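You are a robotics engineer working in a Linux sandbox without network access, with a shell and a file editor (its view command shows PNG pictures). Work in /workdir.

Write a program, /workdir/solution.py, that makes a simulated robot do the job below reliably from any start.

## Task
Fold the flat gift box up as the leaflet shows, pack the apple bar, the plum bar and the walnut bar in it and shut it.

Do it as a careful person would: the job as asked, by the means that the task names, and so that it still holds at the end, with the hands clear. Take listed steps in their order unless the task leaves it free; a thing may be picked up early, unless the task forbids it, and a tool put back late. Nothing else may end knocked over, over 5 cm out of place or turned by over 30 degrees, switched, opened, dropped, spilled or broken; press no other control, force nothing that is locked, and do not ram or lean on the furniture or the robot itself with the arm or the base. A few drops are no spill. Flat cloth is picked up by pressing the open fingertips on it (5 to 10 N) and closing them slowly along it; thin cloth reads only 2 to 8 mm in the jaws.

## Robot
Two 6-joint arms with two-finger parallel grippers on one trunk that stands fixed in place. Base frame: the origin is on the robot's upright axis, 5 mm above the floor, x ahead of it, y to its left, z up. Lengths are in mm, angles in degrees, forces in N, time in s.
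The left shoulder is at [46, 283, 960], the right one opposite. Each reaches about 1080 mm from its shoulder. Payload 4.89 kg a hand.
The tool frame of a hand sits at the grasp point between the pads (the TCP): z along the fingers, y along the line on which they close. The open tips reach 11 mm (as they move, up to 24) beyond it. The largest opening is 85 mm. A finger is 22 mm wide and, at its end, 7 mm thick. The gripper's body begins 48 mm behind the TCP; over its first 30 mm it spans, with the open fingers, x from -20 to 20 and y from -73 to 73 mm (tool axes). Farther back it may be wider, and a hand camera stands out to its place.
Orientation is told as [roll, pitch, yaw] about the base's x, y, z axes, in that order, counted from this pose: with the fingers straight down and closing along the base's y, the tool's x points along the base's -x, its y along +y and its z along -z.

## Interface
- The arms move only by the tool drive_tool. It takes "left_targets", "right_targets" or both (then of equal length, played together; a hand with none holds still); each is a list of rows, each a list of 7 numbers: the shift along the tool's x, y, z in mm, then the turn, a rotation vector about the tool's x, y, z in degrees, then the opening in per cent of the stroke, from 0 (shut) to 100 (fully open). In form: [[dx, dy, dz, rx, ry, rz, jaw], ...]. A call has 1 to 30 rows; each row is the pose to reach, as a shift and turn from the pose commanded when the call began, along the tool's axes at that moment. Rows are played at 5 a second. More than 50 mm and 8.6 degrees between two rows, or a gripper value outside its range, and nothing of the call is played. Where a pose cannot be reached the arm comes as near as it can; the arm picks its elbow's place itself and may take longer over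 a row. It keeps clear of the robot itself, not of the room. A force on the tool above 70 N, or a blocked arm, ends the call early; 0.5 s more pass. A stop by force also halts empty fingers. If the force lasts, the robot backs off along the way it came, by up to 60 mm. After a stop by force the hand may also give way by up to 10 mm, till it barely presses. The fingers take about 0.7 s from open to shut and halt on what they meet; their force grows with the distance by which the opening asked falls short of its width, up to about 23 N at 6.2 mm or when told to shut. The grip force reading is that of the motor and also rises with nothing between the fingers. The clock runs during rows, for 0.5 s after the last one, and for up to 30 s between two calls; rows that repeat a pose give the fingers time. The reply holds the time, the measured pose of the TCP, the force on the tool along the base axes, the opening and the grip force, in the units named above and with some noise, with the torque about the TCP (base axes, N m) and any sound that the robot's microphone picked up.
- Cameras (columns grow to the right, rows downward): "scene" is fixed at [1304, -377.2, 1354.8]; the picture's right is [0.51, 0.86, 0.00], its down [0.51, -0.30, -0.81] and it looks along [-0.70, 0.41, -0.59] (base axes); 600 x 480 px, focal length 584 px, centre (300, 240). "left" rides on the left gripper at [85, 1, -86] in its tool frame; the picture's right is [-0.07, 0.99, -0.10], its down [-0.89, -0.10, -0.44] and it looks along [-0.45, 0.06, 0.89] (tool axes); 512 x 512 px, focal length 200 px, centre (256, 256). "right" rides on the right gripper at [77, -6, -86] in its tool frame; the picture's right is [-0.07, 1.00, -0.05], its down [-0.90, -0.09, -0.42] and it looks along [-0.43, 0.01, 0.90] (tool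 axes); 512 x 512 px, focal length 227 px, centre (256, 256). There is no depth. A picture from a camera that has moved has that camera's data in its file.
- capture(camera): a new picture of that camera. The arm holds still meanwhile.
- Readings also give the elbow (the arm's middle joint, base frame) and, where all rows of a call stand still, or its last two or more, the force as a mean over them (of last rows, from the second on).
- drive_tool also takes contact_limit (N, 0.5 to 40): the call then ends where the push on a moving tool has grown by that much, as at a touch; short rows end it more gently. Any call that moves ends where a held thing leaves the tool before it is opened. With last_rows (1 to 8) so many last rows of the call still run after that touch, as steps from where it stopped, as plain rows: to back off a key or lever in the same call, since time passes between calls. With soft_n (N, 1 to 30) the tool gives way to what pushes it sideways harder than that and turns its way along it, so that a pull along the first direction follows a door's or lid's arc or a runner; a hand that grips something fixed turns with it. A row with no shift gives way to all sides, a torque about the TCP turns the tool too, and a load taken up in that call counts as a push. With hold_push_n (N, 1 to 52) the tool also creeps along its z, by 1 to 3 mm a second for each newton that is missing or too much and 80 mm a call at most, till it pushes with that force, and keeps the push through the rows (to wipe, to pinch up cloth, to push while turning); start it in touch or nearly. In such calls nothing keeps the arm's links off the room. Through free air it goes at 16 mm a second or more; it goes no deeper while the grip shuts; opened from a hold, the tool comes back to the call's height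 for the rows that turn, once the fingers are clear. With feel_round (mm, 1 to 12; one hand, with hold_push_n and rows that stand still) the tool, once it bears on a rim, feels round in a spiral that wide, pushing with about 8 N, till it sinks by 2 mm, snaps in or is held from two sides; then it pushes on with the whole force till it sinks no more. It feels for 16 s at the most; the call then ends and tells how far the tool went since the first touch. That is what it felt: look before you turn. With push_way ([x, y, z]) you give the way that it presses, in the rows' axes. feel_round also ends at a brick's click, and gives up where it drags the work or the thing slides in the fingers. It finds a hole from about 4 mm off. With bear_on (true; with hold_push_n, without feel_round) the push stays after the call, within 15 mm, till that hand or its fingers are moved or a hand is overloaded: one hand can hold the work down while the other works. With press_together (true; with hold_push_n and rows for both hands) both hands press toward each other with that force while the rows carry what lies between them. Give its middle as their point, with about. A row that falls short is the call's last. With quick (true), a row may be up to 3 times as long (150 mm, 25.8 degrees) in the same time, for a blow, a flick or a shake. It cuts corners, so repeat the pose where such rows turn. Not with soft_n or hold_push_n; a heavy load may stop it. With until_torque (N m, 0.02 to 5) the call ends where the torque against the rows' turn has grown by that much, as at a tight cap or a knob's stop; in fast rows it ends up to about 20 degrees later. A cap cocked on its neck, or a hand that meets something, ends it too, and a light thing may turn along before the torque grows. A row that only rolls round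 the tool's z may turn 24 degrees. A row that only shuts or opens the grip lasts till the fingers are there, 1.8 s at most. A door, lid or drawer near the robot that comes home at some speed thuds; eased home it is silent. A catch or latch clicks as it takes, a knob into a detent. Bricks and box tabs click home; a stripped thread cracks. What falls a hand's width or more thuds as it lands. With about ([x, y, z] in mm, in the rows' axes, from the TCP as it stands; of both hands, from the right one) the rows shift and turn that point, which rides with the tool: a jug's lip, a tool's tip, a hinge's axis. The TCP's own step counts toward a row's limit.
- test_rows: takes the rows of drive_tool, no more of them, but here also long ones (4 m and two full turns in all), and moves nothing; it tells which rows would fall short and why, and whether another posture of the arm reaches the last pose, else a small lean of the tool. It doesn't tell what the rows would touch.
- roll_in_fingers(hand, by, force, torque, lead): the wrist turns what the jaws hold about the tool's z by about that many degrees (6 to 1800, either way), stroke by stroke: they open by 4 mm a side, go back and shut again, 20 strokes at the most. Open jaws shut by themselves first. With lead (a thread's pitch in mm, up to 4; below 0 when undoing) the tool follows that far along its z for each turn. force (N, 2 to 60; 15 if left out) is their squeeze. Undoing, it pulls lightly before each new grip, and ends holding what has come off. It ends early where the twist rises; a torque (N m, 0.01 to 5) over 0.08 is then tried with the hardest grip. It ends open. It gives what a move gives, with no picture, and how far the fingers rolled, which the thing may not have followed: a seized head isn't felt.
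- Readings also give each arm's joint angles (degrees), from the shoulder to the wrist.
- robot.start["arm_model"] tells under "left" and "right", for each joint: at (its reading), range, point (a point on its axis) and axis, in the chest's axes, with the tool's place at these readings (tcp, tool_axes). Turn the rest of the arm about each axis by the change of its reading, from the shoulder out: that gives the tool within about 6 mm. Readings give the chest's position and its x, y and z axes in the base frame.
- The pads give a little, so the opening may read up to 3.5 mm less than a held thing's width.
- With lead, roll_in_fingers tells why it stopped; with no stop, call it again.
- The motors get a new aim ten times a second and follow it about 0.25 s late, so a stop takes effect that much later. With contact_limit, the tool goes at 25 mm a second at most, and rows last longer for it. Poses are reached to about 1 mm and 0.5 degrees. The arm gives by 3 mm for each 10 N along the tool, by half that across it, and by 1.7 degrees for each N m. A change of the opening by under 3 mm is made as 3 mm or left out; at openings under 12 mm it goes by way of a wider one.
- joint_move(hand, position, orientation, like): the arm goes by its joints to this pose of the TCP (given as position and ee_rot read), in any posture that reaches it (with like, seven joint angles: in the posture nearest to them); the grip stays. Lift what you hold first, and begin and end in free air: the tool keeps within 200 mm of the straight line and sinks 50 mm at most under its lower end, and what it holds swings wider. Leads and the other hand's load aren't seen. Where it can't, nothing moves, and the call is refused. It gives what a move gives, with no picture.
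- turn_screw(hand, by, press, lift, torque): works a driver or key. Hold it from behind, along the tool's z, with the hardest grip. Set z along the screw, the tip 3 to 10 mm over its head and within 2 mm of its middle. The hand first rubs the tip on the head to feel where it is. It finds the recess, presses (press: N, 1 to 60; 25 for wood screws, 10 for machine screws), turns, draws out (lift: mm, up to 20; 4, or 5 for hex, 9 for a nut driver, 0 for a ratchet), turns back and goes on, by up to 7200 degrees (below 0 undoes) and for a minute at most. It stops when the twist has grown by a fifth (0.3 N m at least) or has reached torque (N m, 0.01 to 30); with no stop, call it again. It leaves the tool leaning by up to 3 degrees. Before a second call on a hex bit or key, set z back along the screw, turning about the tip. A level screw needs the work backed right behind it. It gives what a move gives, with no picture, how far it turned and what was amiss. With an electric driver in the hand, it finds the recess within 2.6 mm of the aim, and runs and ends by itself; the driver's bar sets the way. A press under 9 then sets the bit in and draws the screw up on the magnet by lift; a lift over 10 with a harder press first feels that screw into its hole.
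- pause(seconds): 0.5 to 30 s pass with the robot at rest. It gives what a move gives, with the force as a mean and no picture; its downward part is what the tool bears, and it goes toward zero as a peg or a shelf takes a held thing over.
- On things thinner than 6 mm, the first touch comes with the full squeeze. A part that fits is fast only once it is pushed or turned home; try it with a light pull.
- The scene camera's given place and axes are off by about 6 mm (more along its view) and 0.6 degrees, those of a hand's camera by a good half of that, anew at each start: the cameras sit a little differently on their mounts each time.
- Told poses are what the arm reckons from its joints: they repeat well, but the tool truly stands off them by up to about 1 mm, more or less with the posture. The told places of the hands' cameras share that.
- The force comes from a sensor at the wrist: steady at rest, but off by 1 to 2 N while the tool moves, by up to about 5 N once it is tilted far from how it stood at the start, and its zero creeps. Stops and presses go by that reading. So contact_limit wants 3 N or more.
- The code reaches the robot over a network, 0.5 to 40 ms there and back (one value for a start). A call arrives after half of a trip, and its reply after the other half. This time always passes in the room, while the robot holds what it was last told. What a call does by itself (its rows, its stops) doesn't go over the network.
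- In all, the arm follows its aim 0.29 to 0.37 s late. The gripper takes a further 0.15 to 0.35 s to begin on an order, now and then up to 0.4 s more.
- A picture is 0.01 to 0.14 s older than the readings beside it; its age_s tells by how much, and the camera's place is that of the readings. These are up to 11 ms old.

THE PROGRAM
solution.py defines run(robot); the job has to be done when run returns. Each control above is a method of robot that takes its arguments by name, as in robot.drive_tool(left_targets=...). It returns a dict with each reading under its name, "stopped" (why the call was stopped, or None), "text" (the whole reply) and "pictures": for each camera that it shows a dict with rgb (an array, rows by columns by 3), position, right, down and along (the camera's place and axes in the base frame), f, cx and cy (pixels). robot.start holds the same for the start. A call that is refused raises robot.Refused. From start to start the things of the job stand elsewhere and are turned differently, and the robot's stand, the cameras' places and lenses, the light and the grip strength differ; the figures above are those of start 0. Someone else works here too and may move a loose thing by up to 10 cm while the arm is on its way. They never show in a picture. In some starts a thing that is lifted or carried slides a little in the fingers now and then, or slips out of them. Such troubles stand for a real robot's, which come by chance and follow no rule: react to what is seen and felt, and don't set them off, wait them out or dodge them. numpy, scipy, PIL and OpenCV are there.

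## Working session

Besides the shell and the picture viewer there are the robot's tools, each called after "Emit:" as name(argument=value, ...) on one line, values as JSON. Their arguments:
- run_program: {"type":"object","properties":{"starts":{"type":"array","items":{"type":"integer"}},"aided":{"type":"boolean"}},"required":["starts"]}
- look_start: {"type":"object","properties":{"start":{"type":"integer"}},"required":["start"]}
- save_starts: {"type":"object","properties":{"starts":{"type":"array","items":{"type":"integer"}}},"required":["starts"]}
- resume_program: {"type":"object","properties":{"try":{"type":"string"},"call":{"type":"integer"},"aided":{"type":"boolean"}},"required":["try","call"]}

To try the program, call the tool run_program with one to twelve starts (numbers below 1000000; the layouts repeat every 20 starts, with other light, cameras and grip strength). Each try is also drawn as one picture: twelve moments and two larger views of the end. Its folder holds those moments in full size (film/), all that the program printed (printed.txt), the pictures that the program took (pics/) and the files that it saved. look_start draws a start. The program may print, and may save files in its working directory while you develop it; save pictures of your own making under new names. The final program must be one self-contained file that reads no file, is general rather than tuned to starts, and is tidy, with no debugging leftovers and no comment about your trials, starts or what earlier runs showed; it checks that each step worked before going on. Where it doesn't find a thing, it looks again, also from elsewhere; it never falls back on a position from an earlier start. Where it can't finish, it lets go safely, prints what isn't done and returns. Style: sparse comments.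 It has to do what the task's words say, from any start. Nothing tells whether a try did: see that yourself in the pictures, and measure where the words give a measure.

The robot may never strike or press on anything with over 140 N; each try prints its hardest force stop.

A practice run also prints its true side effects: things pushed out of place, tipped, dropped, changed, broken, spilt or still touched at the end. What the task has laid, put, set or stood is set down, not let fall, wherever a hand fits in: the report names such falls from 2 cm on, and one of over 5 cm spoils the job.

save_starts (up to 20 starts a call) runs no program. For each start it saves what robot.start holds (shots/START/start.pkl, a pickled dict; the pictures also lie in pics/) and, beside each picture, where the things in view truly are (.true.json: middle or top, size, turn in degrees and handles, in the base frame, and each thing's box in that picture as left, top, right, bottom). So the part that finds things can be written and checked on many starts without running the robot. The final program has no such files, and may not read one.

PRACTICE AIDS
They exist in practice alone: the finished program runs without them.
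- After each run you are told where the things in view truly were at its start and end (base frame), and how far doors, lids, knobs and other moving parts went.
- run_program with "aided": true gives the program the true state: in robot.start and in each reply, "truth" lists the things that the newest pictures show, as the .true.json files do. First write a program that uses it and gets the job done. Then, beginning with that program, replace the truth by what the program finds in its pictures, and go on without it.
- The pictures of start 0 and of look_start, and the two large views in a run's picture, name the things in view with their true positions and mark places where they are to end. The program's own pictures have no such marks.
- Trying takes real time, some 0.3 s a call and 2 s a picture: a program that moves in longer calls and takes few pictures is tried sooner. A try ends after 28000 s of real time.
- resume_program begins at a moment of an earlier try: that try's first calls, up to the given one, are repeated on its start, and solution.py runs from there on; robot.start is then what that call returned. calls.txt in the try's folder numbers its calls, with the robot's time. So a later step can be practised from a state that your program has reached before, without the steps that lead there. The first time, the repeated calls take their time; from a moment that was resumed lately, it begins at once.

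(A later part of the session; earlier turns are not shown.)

```bash
cd /workdir/dev && ls -la && wc -l *.py && cat mk.sh exp.sh sm st && cat a_core.py b_blank.py
```

```text
total 152
drwxr-xr-x 3 agent agent  4096 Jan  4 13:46 .
drwxr-xr-x 7 agent agent  4096 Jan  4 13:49 ..
-rw-r--r-- 1 agent agent  2475 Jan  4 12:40 a_core.py
-rw-r--r-- 1 agent agent  3896 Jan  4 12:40 b_blank.py
-rw-r--r-- 1 agent agent 15814 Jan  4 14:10 c_vision.py
-rw-r--r-- 1 agent agent  3848 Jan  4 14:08 d_reach.py
-rw-r--r-- 1 agent agent  4409 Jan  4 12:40 e_motion.py
-rwxr-xr-x 1 agent agent   739 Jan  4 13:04 exp.sh
-rw-r--r-- 1 agent agent  6812 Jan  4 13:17 f_poses.py
-rw-r--r-- 1 agent agent 11194 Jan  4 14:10 g_bench.py
-rw-r--r-- 1 agent agent 20494 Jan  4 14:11 h_job.py
-rwxr-xr-x 1 agent agent   272 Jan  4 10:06 lg
-rwxr-xr-x 1 agent agent   399 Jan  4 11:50 mk.sh
-rw-r--r-- 1 agent agent  3254 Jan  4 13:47 mock.py
-rw-r--r-- 1 agent agent   652 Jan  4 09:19 mont.py
-rw-r--r-- 1 agent agent  1449 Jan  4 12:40 off.py
drwxr-xr-x 2 agent agent  4096 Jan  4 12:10 old
-rw-r--r-- 1 agent agent   635 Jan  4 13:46 prys.py
-rwxr-xr-x 1 agent agent   316 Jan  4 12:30 sm
-rwxr-xr-x 1 agent agent   299 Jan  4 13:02 st
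-rw-r--r-- 1 agent agent   280 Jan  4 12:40 sub.py
-rw-r--r-- 1 agent agent  1257 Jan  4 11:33 top.py
-rw-r--r-- 1 agent agent   876 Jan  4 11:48 tv.py
-rw-r--r-- 1 agent agent   914 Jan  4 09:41 vis.py
-rw-r--r-- 1 agent agent  6751 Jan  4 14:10 z_dbg.py
   94 a_core.py
   91 b_blank.py
  304 c_vision.py
   79 d_reach.py
   95 e_motion.py
  131 f_poses.py
  222 g_bench.py
  415 h_job.py
   43 mock.py
   16 mont.py
   24 off.py
   11 prys.py
    4 sub.py
   23 top.py
   16 tv.py
   21 vis.py
  102 z_dbg.py
 1691 total
#!/bin/bash
# mk.sh            final program
# mk.sh dbg [RUN STEP] with logging, optionally resuming at a step of a run
cd /workdir/dev; cat [a-h]_*.py > ../solution.py
[ -n "$1" ] && cat z_dbg.py >> ../solution.py
[ -n "$2" ] && { l=$(grep "^($3, " ../runs/$2/states.txt); echo "RESUME = $l" >> ../solution.py; echo "$l" | cut -c1-12; }
python3 -m py_compile ../solution.py; rm -rf ../__pycache__
#!/bin/bash
# exp.sh RUNDIR STEP < body : body of def test(job), run on the restored state with the true box pose
cd /workdir/dev; ./mk.sh dbg $1 $2 >/dev/null
cat >> ../solution.py <<'X'
def run(robot):
    spy = Spy(robot, 0); robot.start.setdefault('pictures', {}); job = spy.job = Job(spy)
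    aim = dict(job.arms.aim); restore(job, RESUME[2]); job.arms.aim = aim; job.arms.wait(0.5)
    t = true_box(spy.truth); job.box = Frame((*t.origin[:2], job.box.origin[2]), t.yaw)
    np.set_printoptions(suppress=True, precision=1)
    ang = lambda n: [t['now'] for t in spy.truth if SHORT.get(t['name'][14:]) == n][0]
    try: test(job, job.arms, ang)
    except Failed as e: print('FAILED', e)
def test(job, A, ang):
X
cat >> ../solution.py
#!/bin/bash
# sm [run number]: one summary per start
cd /workdir; date +%T; n=${1:-$(ls runs | tail -1 | cut -c1-3)}
for d in runs/${n}_*; do echo "${d#runs/} $(grep -h STEP $d/log.txt | tail -1 | cut -c1-10) $(grep -h 'FAILED\|^END\|DONE' $d/log.txt | tr '\n' ' ') short:$(grep -c 'out of reach' $d/log.txt)"; done
#!/bin/bash
# st RUNDIR STEP [lines] : the log of a step
cd /workdir; sed -n "/^STEP $2 /,\$p" runs/$1/log.txt | grep -v ' cap [a-z]* |*$\|lift_off\| park ' | head -${3:-40} | sed 's/; the commanded pose is now the measured one//; s/\.[0-9]\([,)]\)/\1/g; s/stops so far[^N]*N//' | cut -c1-${4:-190}
"""Fold a flat mailer box, pack three bars in it and shut it."""
import re
from collections import namedtuple
from itertools import product

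import cv2
import numpy as np
from scipy.optimize import least_squares
from scipy.spatial.transform import Rotation

Pose = namedtuple("Pose", "pos rot gap")
X, Y, UP = np.eye(3)
FULL_GAP = 85.0


class Failed(Exception):
    pass


def vec(*a):
    return np.array(a, float)


def unit(v):
    return np.asarray(v, float) / np.linalg.norm(v)


def sin(deg):
    return np.sin(np.radians(deg))


def cos(deg):
    return np.cos(np.radians(deg))


def turn(axis, deg):
    return Rotation.from_rotvec(unit(axis) * deg, degrees=True).as_matrix()


def wrap(deg, period=360.0):
    return (deg + period / 2) % period - period / 2


def sweep(first, last, step):
    return np.linspace(first, last, int(np.ceil(abs(last - first) / step)) + 1)


def lean(toward, deg):
    """Finger direction of a hand that leans this way from the vertical."""
    return -unit(toward) * sin(deg) - UP * cos(deg)


def tip_reach(gap):
    """How far the fingertips stand beyond the TCP at this opening."""
    return np.sqrt(57.5 ** 2 - (gap / 2 - 5.6) ** 2) - 33.0


def moved(pose, by):
    return pose._replace(pos=pose.pos + by)


def between(a, b, t, twist=0.0):
    spin = Rotation.from_matrix(a.rot.T @ b.rot).as_rotvec()
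    return Pose(a.pos + t * (b.pos - a.pos), a.rot @ Rotation.from_rotvec(t * spin).as_matrix() @ turn(UP, t * twist),
                a.gap + t * (b.gap - a.gap))


class Frame:
    """A level frame on the table."""

    def __init__(self, origin, yaw):
        self.origin, self.yaw = np.array(origin, float), float(yaw)
        self.axes = turn(UP, yaw)

    def world(self, p):
        return self.origin + np.asarray(p, float) @ self.axes.T

    def local(self, p):
        return (np.asarray(p, float) - self.origin) @ self.axes

    def sub(self, p, yaw=0.0):
        return Frame(self.world(p), self.yaw + yaw)

    def place(self, pose):
        return Pose(self.world(pose.pos), self.axes @ pose.rot, pose.gap)

    def pose(self, point, fingers, camera, gap=0.0, offset=(0, 0, 0)):
        """Tool pose that puts the fingertips' middle (plus a tool-axes offset) at a local point."""
        z = unit(fingers)
        x = unit(camera - z * (z @ camera))
        rot = self.axes @ np.column_stack([x, np.cross(z, x), z])
        return Pose(self.world(point) - rot @ (vec(*offset) + UP * tip_reach(gap)), rot, gap)


# ---------------------------------------------------------------- the box's pattern
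# Box frame: u across the base, v from the front wall toward the lid, w up from the table.

CARD = 3.0
SIDE_U, EAR_V, END_V, WALL = 81.5, 83.2, 86.6, 48.0
INNER_LENGTH = 52.3
LID_V, LID_LENGTH, WING_U, RIM = 134.6, 163.3, 77.0, 40.0
FLAP_V = LID_V + LID_LENGTH
Slab = namedtuple("Slab", "rot shift outline sure")


def pattern():
    """For each panel its parent, the way it points from its crease, and its flat outline."""
    def strip(v0, v1, u0, u1):
        return [(u0, v0), (u1, v1), (-u1, v1), (-u0, v0)]

    panels = {
        "base": (None, Y, strip(-END_V, END_V, SIDE_U, SIDE_U)),
        "front": ("base", -Y, strip(-END_V, -134.5, 83, 83)),
        "top": ("front", -Y, strip(-134.5, -141.4, 79, 79)),
        "inner": ("top", -Y, strip(-141.4, -187, 79, 76)),
        "back": ("base", Y, strip(END_V, LID_V, SIDE_U, SIDE_U)),
        "lid": ("back", Y, strip(LID_V, FLAP_V, WING_U, WING_U)),
        "flap": ("lid", Y, strip(FLAP_V, FLAP_V + RIM, 72, 61)),
    }
    wing = [(77, 140), (91, 147), (103, 159), (112, 173), (117, 187), (117, 277), (77, 293)]
    for s in (1, -1):
        panels["side", s] = ("base", X * s, [(s * SIDE_U, EAR_V), (s * 129.5, EAR_V),
                                             (s * 129.5, -EAR_V), (s * SIDE_U, -EAR_V)])
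        panels["wing", s] = ("lid", X * s, [(s * u, v) for u, v in wing])
        for e, end in ((1, 138), (-1, 142)):
            ear = [(84.5, EAR_V), (128, EAR_V), (128, end - 16), (118, end), (84.5, end)]
            panels["ear", s, e] = (("side", s), Y * e, [(s * u, e * v) for u, v in ear])
    return panels


PANELS = pattern()


def folded(folds):
    """Where each panel lies in the box frame at these crease angles."""
    slabs = {None: Slab(np.eye(3), np.zeros(3), None, True)}
    for name, (parent, outward, outline) in PANELS.items():
        angle, on = folds.get(name, 0), slabs[parent]
        hinge, spin = vec(*outline[0], CARD / 2), turn(np.cross(outward, UP), angle)
        slabs[name] = Slab(on.rot @ spin, on.shift + on.rot @ (hinge - spin @ hinge),
                           cv2.convexHull(np.float32(outline))[:, 0].astype(float), on.sure and angle in (0, 90))
    del slabs[None]
    return slabs


def on_slab(slab, flat, w=CARD / 2):
    return np.c_[flat, np.full(len(flat), w)] @ slab.rot.T + slab.shift


def within(outline, flat):
    edges, to = np.roll(outline, -1, 0) - outline, flat[..., None, :] - outline
    return (edges[:, 0] * to[..., 1] - edges[:, 1] * to[..., 0] >= -1e-6).all(-1)


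def along_outline(outline, step):
    """Points along a polygon's edges, and the edges' directions there."""
    points, ways = [], []
    for a, b in zip(outline, np.roll(outline, -1, 0)):
        count = int(np.linalg.norm(b - a) / step) + 1
        points += [a + (b - a) * (i + 0.5) / count for i in range(count)]
        ways += [unit(b - a)] * count
    return np.array(points), np.array(ways)


def rim_points(slabs, step=10):
    return np.vstack([on_slab(s, along_outline(s.outline, step)[0]) for s in slabs.values()])


def face_points(slab, step=5):
    (u0, v0), (u1, v1) = slab.outline.min(0), slab.outline.max(0)
    flat = np.mgrid[u0 + 3:u1 - 2:step, v0 + 3:v1 - 2:step].reshape(2, -1).T
    return on_slab(slab, flat[within(slab.outline, flat)])


def strikes(slabs, eye, rays):
    """Which rays from the eye (box frame) may meet the card; panels at an unsure angle count as thick."""
    struck = np.zeros(rays.shape[:-1], bool)
    for slab in slabs.values():
        origin, ways = (eye - slab.shift) @ slab.rot, rays @ slab.rot
        for w in (0, CARD / 2, CARD) if slab.sure else (-8, CARD / 2, CARD + 8):
            far = (w - origin[2]) / (ways[..., 2] + 1e-12)
            struck |= (far > 0) & within(slab.outline, origin[:2] + far[..., None] * ways[..., :2])
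    return struck
```

```bash
cd /workdir/dev && cat h_job.py
```

```text
# ---------------------------------------------------------------- the job

FINGER_ROOM = 19.0
Grasp = namedtuple("Grasp", "hand point camera tilt put_camera")


def square(half, step):
    return np.mgrid[-half:half + 1:step, -half:half + 1:step, 0:1].reshape(3, -1).T


class Job(Bench):
    def __init__(self, robot):
        super().__init__(robot)
        self.lead = self.aid = self.carrier = self.pin = None
        self.packed, self.bar_width = {}, BAR_WIDTH

    def steps(self):
        return [("finding the box", self.survey),
                ("folding the sides", self.fold_sides),
                ("folding the ears", self.fold_ears),
                ("locking the front wall", self.fold_front),
                *[(f"packing the {name} bar", lambda name=name: self.pack(name)) for name in BAR_HUES],
                ("folding the lid's wings and flap", self.fold_lid),
                ("raising the back wall", self.raise_back),
                ("shutting the lid", self.shut)]

    def hold(self, hand, u, v, gap=45.0, force=40.0):
        """Pin the card to the table with two fingertips."""
        self.pin = u, v, gap
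        self.travel(self.other(hand), self.other(hand).watching(v))
        for _ in range(4):
            self.travel(hand, hand.holding(u, v, 75, gap), 70)
            if self.track("left", "right") > 10:
                continue
            self.go(hand, *[hand.holding(u, v, w, gap) for w in (40, 20, CARD + 3)])
            if self.arms.press(hand.name, -UP, force, 22) > force / 2 and self.track("left", "right", held=True) < 12:
                return
            self.let_go(hand)
        raise Failed("the card would not stay under the holding hand")

    def let_go(self, hand):
        aim = self.arms.aim[hand.name]
        self.arms.go(hand.name, *[moved(aim, UP * up)._replace(gap=aim.gap + 8) for up in (10, 20, 30, 84)])

    def approach(self, hand, crease):
        """A way to a flat panel's edge right at the table, whose height is felt beside the panel or else on it."""
        for out, thick in ((crease.length + 4, 0), (crease.length - 26, CARD)):
            self.go(hand, *[crease.finger(out, thick + up) for up in (12, 2)])
            free = self.arms.force(hand.name)
            self.go(hand, crease.finger(out, thick - 2.8), step=1.6)
            level = self.box.local(self.arms.tip(hand.name))[2] - thick - 0.4
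            felt = (self.arms.force(hand.name) - free)[2] > 2
            if thick or not felt:
                self.go(hand, crease.finger(out, 12), crease.beside(12))
            if felt:
                break
        high = level + thick / 2
        return [crease.finger(crease.length + out, up) for out, up in ((4, high), (4, high), (-1, high), (-1, level))], free

    def pry(self, hand, panel, crease, force, angle):
        """Lift a flat panel by friction on its edge, so far that it stays off the table."""
        arms, name = self.arms, hand.name
        for push in force * vec(1, 1.15, 1.3, 1.15, 1.3):
            self.travel(hand, crease.beside(40), 70)
            way, free = self.approach(hand, crease)
            lifted, inward = False, -crease.frame.axes[:, 0]
            if self.attempt(hand, *way, moved(way[-1], inward * 0.36 * push), step=3):
                arms.press(name, self.box.axes @ inward, push, 4, free)
                slack = (self.box.local(arms.aim[name].pos) - crease.finger(crease.length, 0).pos) @ crease.frame.axes
                arc = [crease.prying(a, slack, push) for a in sweep(4, angle, 4)]
                lifted = self.attempt(hand, *arc, *arc[-1:] * 5, step=10) and np.linalg.norm(free - arms.force(name)) > 2.5
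            self.go(hand, crease.finger(crease.length + 12, crease.length))
            self.folds[panel] = 0.45 * angle * lifted
            self.track(held=True)
            if lifted:
                return
            self.let_go(self.other(hand))
            self.hold(self.other(hand), *self.pin)
        raise Failed("a panel would not lift off the table")

    def stands(self, panel):
        return not self.shows(panel, {panel: 0})

    def fold_up(self, hand, panel, crease, peak, dwell):
        """Bend a panel well past the angle at which it is to rest."""
        for _ in range(3):
            self.pry(hand, panel, crease, 25, 50)
            self.go(hand, crease.beside(12), crease.beside(2), *map(crease.scooping, sweep(15, 55, 8)),
                    *map(crease.holding, sweep(66, peak, 8)), step=12)
            self.arms.wait(dwell)
            self.go(hand, *map(crease.holding, sweep(peak, peak / 2, 18)), crease.beside(75))
            self.folds[panel] = 0.56 * peak
            self.look(hand.name)
            if self.stands(panel):
                return
        raise Failed("a panel would not stand")

    def watch(self):
        for hand in self.hands:
            self.travel(hand, hand.watching())
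        self.track()

    def place_blank(self):
        """Slide the blank to where both hands can work on it."""
        for tries_left in (3, 2, 1, 0):
            place, self.lead = self.best_place(tray_pairs, square(200, 20), [0], rectangle(-100, 100, -120, 130))
            self.aid = self.other(self.lead)
            if place is self.box or not tries_left:
                return
            self.hold(self.aid, 25, 40, force=12)
            self.arms.shift(self.aid.name, place.origin - self.box.origin, step=8)
            self.box = Frame(place.origin, self.box.yaw)
            self.let_go(self.aid)
            self.watch()

    def fold_sides(self):
        self.place_blank()
        for hand in (self.lead, self.aid):
            self.hold(self.other(hand), 25, 0)
            v = min((0, -15, 15, -30, 30, -45, 45), key=lambda v: self.crowding([self.box.place(hand.side(v).beside())]))
            self.fold_up(hand, ("side", hand.s), hand.side(v), 160, 6)
            self.let_go(self.other(hand))

    def bend_ears(self, hand):
        self.hold(self.other(hand), 25, 0)
        for end, peak in ((1, 163), (-1, 156)):
            self.travel(hand, hand.at_ear(end, -42), 72)
            self.go(hand, *[hand.at_ear(end, a) for a in sweep(-25, peak, 14)], step=15)
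            self.arms.wait(3)
            self.go(hand, *[hand.at_ear(end, a) for a in sweep(peak, peak / 2, 25)], hand.at_ear(end, peak / 2, 75))
            self.folds["ear", hand.s, end] = 90
        self.go(hand, *[hand.side().finger(30, up, 12) for up in (75, 34)])
        self.go(hand, *[hand.side().finger(out, 34, 12) for out in (10, 0, 0, 0, 20)], hand.side().beside(75), step=20)
        self.let_go(self.other(hand))

    def fold_ears(self):
        undone = self.aid, self.lead
        for _ in range(3):
            for hand in undone:
                self.bend_ears(hand)
            self.watch()
            undone = [hand for hand in self.hands if not all(self.stands(("ear", hand.s, end)) for end in (1, -1))]
            if not undone:
                return
        raise Failed("an ear would not stay bent")

    def bend_front(self):
        """Raise the front wall, and bend the inner wall over its top."""
        hand = self.lead
        u = min((0, 15, -15, 30, -30), key=lambda u: self.crowding(
            map(self.box.place, [hand.inner(u).beside(), hand.at_front(124, 4, u=24 + u)])))
        self.pry(hand, "inner", hand.inner(u), 19, 62)
        for _ in range(3):
            self.travel(hand, hand.at_front(124, 30, u=24 + u), 50)
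            path = [(124, 4)] + [(91 * cos(a) + 13, 91 * sin(a) - 15) for a in sweep(12, 66, 8)]
            self.go(hand, *[hand.at_front(*p, u=24 + u) for p in path], step=14)
            self.go(hand, *[hand.at_front(84 * cos(a) + 13, 84 * sin(a) - 6) for a in sweep(72, 106, 8)], step=7)
            self.go(hand, *[hand.at_front(*p) for p in ((-19, 70), (-26, 64), (-29, 56), (-28, 49), (-26, 44))], step=3)
            self.arms.wait(3)
            self.go(hand, *[hand.at_front(*p) for p in ((-28, 56), (-20, 72), (0, 84), (25, 92), (60, 100))])
            self.folds.update(front=48, inner=64)
            self.track(held=True)
            if not self.shows("inner", {"front": 0, "inner": 25}):
                return
        raise Failed("the front wall would not stand")

    def clamp_front(self):
        """Push the front wall upright with one finger, and fold the inner wall down against it with the other."""
        arms, hand = self.arms, self.lead
        for _ in range(3):
            self.go(hand, *[hand.at_front(out, up, 70, 42) for out, up in ((85, 80), (65, 55), (47, 33))])
            self.go(hand, *[hand.at_front(44 * cos(a) + 1, 44 * sin(a) + 1, 70, 42) for a in sweep(48, 90, 10)])
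            self.go(hand, hand.at_front(1, 45, 42, 42), step=0.7)
            self.go(hand, hand.at_front(1, 34, 40, 36), hand.at_front(1, 27, 32, 27), step=1.5)
            if arms.measured(hand.name).gap < 38:
                arms.heard = ""
                self.go(hand, *[hand.at_front(1, *p) for p in ((24, 21, 17), (21, 14, 8), (19, 8, 0))], step=2)
                return
            arms.grip(hand.name, 70)
            self.go(hand, hand.at_front(25, 95, 70, 42), hand.at_front(85, 95, 70, 42))
            self.track(held=True)
        raise Failed("the inner wall would not fold down")

    def fold_front(self):
        """One hand clamps the doubled wall; the other presses its tabs into the base."""
        arms, hand, aid = self.arms, self.lead, self.aid
        self.hold(aid, 35, 36, gap=20)
        self.bend_front()
        self.clamp_front()
        self.let_go(aid)
        self.go(aid, *[aid.holding(58, -EAR_V, w, 0) for w in (85, 70, 60)], step=15)
        free = arms.force(aid.name)
        for force, clamp in ((8, 8), (20, 8), (32, 8), (45, 8), (60, 8), (60, 0)):
            if arms.heard.count("click") < 2:
                if clamp != arms.aim[hand.name].gap:
                    arms.grip(hand.name, clamp)
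                arms.press(aid.name, -UP, force, 10, free)
        arms.grip(hand.name, 30)
        arms.press(aid.name, -UP, 45, 6, free)
        arms.wait(2)
        arms.shift(aid.name, UP * 50)
        arms.shift(hand.name, UP * 60)
        if "click" not in arms.heard:
            raise Failed("the tabs did not click home")
        self.folds.update(dict.fromkeys([("side", 1), ("side", -1), "front", "top", "inner"], 90))
        self.watch()

    def grasp_pose(self, frame, grasp, camera, up, gap):
        way = grasp.camera @ camera
        point = X * grasp.point * way + UP * (5 + up + 11 * abs(sin(grasp.tilt)))
        return frame.pose(point, lean(camera, grasp.tilt), camera, gap)

    def plan_grasp(self, name, slot):
        def cost(grasp):
            taking = [self.grasp_pose(self.bars[name].frame, grasp, grasp.camera, up, 50) for up in (0, 70)]
            putting = [self.grasp_pose(slot, grasp, grasp.put_camera, 0, 40)]
            pos, rot = stacked(taking + putting)
            rolls = posture(grasp.hand.name, pos, rot).roll
            return (self.strain(grasp.hand.name, pos, rot) + self.crowding(taking[:1], but=name)
                    + grasp.tilt ** 2 + grasp.point ** 2 + np.ptp(rolls) / 4)

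        options = product(self.hands, (0, -12, 12), (X, -X), (0, -12, 12, -24, 24), (X, -X))
        return min((Grasp(*option) for option in options), key=cost)

    def hover(self, name, slot):
        """Bring an open hand over a bar and measure it from there."""
        for attempt, aside in enumerate((0, 0, 50, 0, 90, 50)):
            if name not in self.bars:
                self.look()
                if not any(self.spot_bar(name, views) for views in self.look_around()):
                    break
            grasp, thought = self.plan_grasp(name, slot), self.bars.pop(name).frame
            self.park(self.other(grasp.hand).name)
            above = self.grasp_pose(thought, grasp, grasp.camera, 85, 75)
            self.fly(grasp.hand.name, moved(above, aside * unit(self.box.origin + UP * 20 - thought.origin)))
            bar = self.spot_bar(name, self.look(grasp.hand.name), thought.origin, 210)
            if bar and (bar.whole or attempt > 2):
                off, turned = np.linalg.norm(bar.frame.origin - thought.origin), wrap(bar.frame.yaw - thought.yaw, 180)
                if off < 14 and abs(turned) < 12:
                    return grasp, Frame(bar.frame.origin, thought.yaw + turned)
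        raise Failed(f"the {name} bar is not to be seen")

    def take(self, grasp, frame, width):
        arms, name = self.arms, grasp.hand.name
        arms.go(name, *[self.grasp_pose(frame, grasp, grasp.camera, up, width + 14) for up in (80, 70, 50, 22)])
        if arms.drive({name: [self.grasp_pose(frame, grasp, grasp.camera, 0, width + 14)]}, step=5, contact_limit=6):
            arms.grip(name, 0)
            if arms.measured(name).gap > 10:
                return True
        arms.grip(name, width + 14)
        arms.shift(name, UP * 80)
        return False

    def carry(self, grasp, slot):
        arms, name = self.arms, grasp.hand.name
        width = arms.measured(name).gap
        above, low, down = (self.grasp_pose(slot, grasp, grasp.put_camera, CARD + up, 0) for up in (65, 9, -0.5))
        self.carrier = name
        if arms.drive({name: self.route(name, above, 72) + [low]}, step=30, carrying=True):
            arms.drive({name: [down]}, step=3, carrying=True, contact_limit=4)
        self.release()
        return width + 1

    def release(self):
        """Set down what is still in the hand."""
        arms, name = self.arms, self.carrier
        height = arms.tip(name)[2] - self.box.origin[2] - CARD
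        if arms.measured(name).gap > 10:
            if height > 12:
                arms.drive({name: [moved(arms.aim[name], -UP * height)]}, step=4, carrying=True, contact_limit=4)
            arms.grip(name, arms.measured(name).gap + 7)
        self.carrier = None
        arms.shift(name, UP * 85)

    def slot(self, index):
        """Where the middle of a bar is to end, and where it is set down with room for the fingers."""
        width = self.bar_width
        final = (index - 1) * width + FINGER_ROOM * ((index == 2) - 0.5)
        return final, (-24, final + FINGER_ROOM, final)[index]

    def pack(self, name):
        index = len(self.packed)
        for _ in range(5):
            grasp, frame = self.hover(name, self.box.sub((0, self.slot(index)[1], 0)))
            hand = grasp.hand
            if self.take(grasp, frame, min(self.bars.pop(name).width, 38)):
                self.bar_width = max(self.carry(grasp, self.box.sub((0, self.slot(index)[1], 0))), 31)
                final, dropped = self.slot(index)
                self.arms.grip(hand.name, 75)
                bar = self.spot_bar(name, self.look(hand.name), self.box.origin + UP * CARD, 300)
                if bar and np.linalg.norm(self.box.local(bar.frame.origin)[:2] - (0, dropped)) < 16:
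                    self.packed[name] = self.bars.pop(name)
                    if dropped > final:
                        self.nudge(hand, grasp.put_camera, dropped + self.bar_width / 2, final + self.bar_width / 2)
                    return
        raise Failed(f"the {name} bar did not get into the box")

    def nudge(self, hand, camera, start, end):
        """Slide a bar toward the front wall, by its rear edge."""
        path = (start + 7, 80), (start + 7, 50), (start + 7, 8), (end, 8), (end + 5, 8), (end + 5, 90)
        self.go(hand, *[BOX.pose((0, v + 13, w), -UP, camera) for v, w in path], step=12)
        self.track(hand.name, "scene")

    def drag(self, place):
        """Slide the tray to a place by its front wall."""
        hand = self.easiest(lambda h: self.way_to(place, h.at(24, -EAR_V, 26, 0, 11)))
        self.travel(hand, hand.at(24, -EAR_V, 80, 34, 11))
        self.track(hand.name, "scene")
        self.go(hand, *[hand.at(24, -EAR_V, w, 34, 11) for w in (70, 45, 26)])
        self.arms.grip(hand.name, 0)
        self.arms.go(hand.name, *self.way_to(place, hand.at(24, -EAR_V, 25, 0, 11)), step=12)
        self.box = place
        self.arms.grip(hand.name, 30)
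        self.arms.shift(hand.name, UP * 60)

    def fold_lid(self):
        for name in PARKS:
            self.park(name)
        self.look()
        place, self.lead = self.best_place(lid_pairs, square(250, 25), range(-45, 46, 15), rectangle(-85, 85, -100, 240))
        lead, aid = self.lead, self.other(self.lead)
        self.aid = aid
        if place is not self.box:
            self.drag(place)
        self.hold(lead, 25, 200)
        self.fold_up(aid, ("wing", aid.s), aid.wing(), 118, 1)
        self.let_go(lead)
        self.hold(aid, 25, 200)
        self.fold_up(lead, ("wing", lead.s), lead.wing(), 118, 1)
        self.fold_up(lead, "flap", lead.flap(), 140, 3)
        self.let_go(aid)

    def raise_back(self):
        """Break the back wall's crease by lifting the lid's flap, then push the lid upright from behind."""
        arms, hand, aid = self.arms, self.lead, self.aid
        self.travel(aid, aid.on_rim(80))
        self.travel(hand, hand.round_flap(0, 75, 50, 5))
        self.track("left", "right")
        self.go(aid, aid.on_rim(58))
        arms.press(aid.name, -UP, 18, 14)
        self.go(hand, hand.round_flap(0, 55, 50, 5), hand.round_flap(0, 18, 50, 5), *[hand.round_flap(0, 18, 0)] * 4)
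        self.go(hand, *[hand.round_flap(a, 18, 0) for a in sweep(0, 55, 5)])
        arms.wait(3)
        self.go(hand, *[hand.round_flap(a, 18, 0) for a in sweep(55, 24, 8)])
        arms.grip(hand.name, 30)
        self.go(hand, hand.round_flap(24, 80, 30))
        self.travel(hand, moved(hand.behind_lid(9), Y * 12), 170)
        self.go(hand, *[hand.behind_lid(a) for a in sweep(9, 90, 5)])
        self.go(hand, *[hand.over_wing(80 - 22 * t, 30 + 75 * t, t) for t in np.linspace(0, 1, 5)])
        self.folds.update(back=89, lid=32)

    def tuck_wings(self):
        arms, aid = self.arms, self.aid
        arms.shift(aid.name, UP * 20)
        beside = aid.over_wing(68, 105)
        self.go(aid, *aid.off_rim())
        self.travel(aid, moved(beside, aid.out * 55))
        self.track("left", "right", held=True)
        self.go(aid, beside, aid.over_wing(58, 105))
        self.go_both(lambda hand: [hand.over_wing(58, u) for u in sweep(105, 72, 5)])
        self.go_both(lambda hand: [hand.over_wing(a, 72) for a in sweep(58, 38, 3)])
        self.go_both(lambda hand: [hand.over_wing(a, 72) for a in sweep(38, 18, 3)])
        self.go_both(lambda hand: [hand.over_wing(18, u) for u in (80, 92)])
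        self.folds.update({"back": 90, "lid": 72, ("wing", 1): 90, ("wing", -1): 90})

    def tuck_flap(self):
        hand, aid = self.lead, self.aid
        self.arms.shift(aid.name, UP * 45)
        self.travel(aid, moved(aid.over_flap(18, 25), UP * 45), 0)
        self.track(held=True)
        self.go(aid, aid.over_flap(18, 25), step=15)
        self.travel(hand, hand.behind_back(25, 30), 115)
        self.go(hand, hand.behind_back(0, 30), step=8)
        self.go(aid, aid.over_flap(18, -6), step=5)
        self.go(aid, *[aid.over_flap(a, -6) for a in sweep(18, 11, 1.5)])
        self.go(aid, aid.over_flap(11, 22), step=8)
        self.go(aid, *[aid.over_flap(a, 22) for a in sweep(11, -0.5, 1.5)])
        self.arms.wait(4)
        self.go(hand, hand.behind_back(20, 30), hand.behind_back(20, 90))
        self.folds = dict.fromkeys(PANELS.keys() - {"base"}, 90)

    def shut(self):
        self.tuck_wings()
        self.tuck_flap()
        self.travel(self.aid, self.aid.watching())
        self.arms.wait(3)
        self.watch()
        if self.shows("lid", {"lid": 82}):
            raise Failed("the lid stands ajar")

    def lift_off(self, name):
        arms = self.arms
        if self.carrier == name:
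            self.release()
        arms.grip(name, max(arms.aim[name].gap, 20))
        arms.shift(name, UP * max(0, HIGH - 120 - arms.aim[name].pos[2]))

    def stand_clear(self):
        for move, name in product((self.lift_off, self.park), PARKS):
            try:
                move(name)
            except (Failed, self.arms.robot.Refused) as trouble:
                print(f"Could not take the {name} hand clear: {trouble}.")


def run(robot):
    job = Job(robot)
    steps = job.steps()
    for done, (_, step) in enumerate(steps):
        try:
            step()
        except (Failed, robot.Refused) as trouble:
            print(f"Stopped: {trouble}. Not done: {', '.join(what for what, _ in steps[done:])}.")
            break
    job.stand_clear()
```

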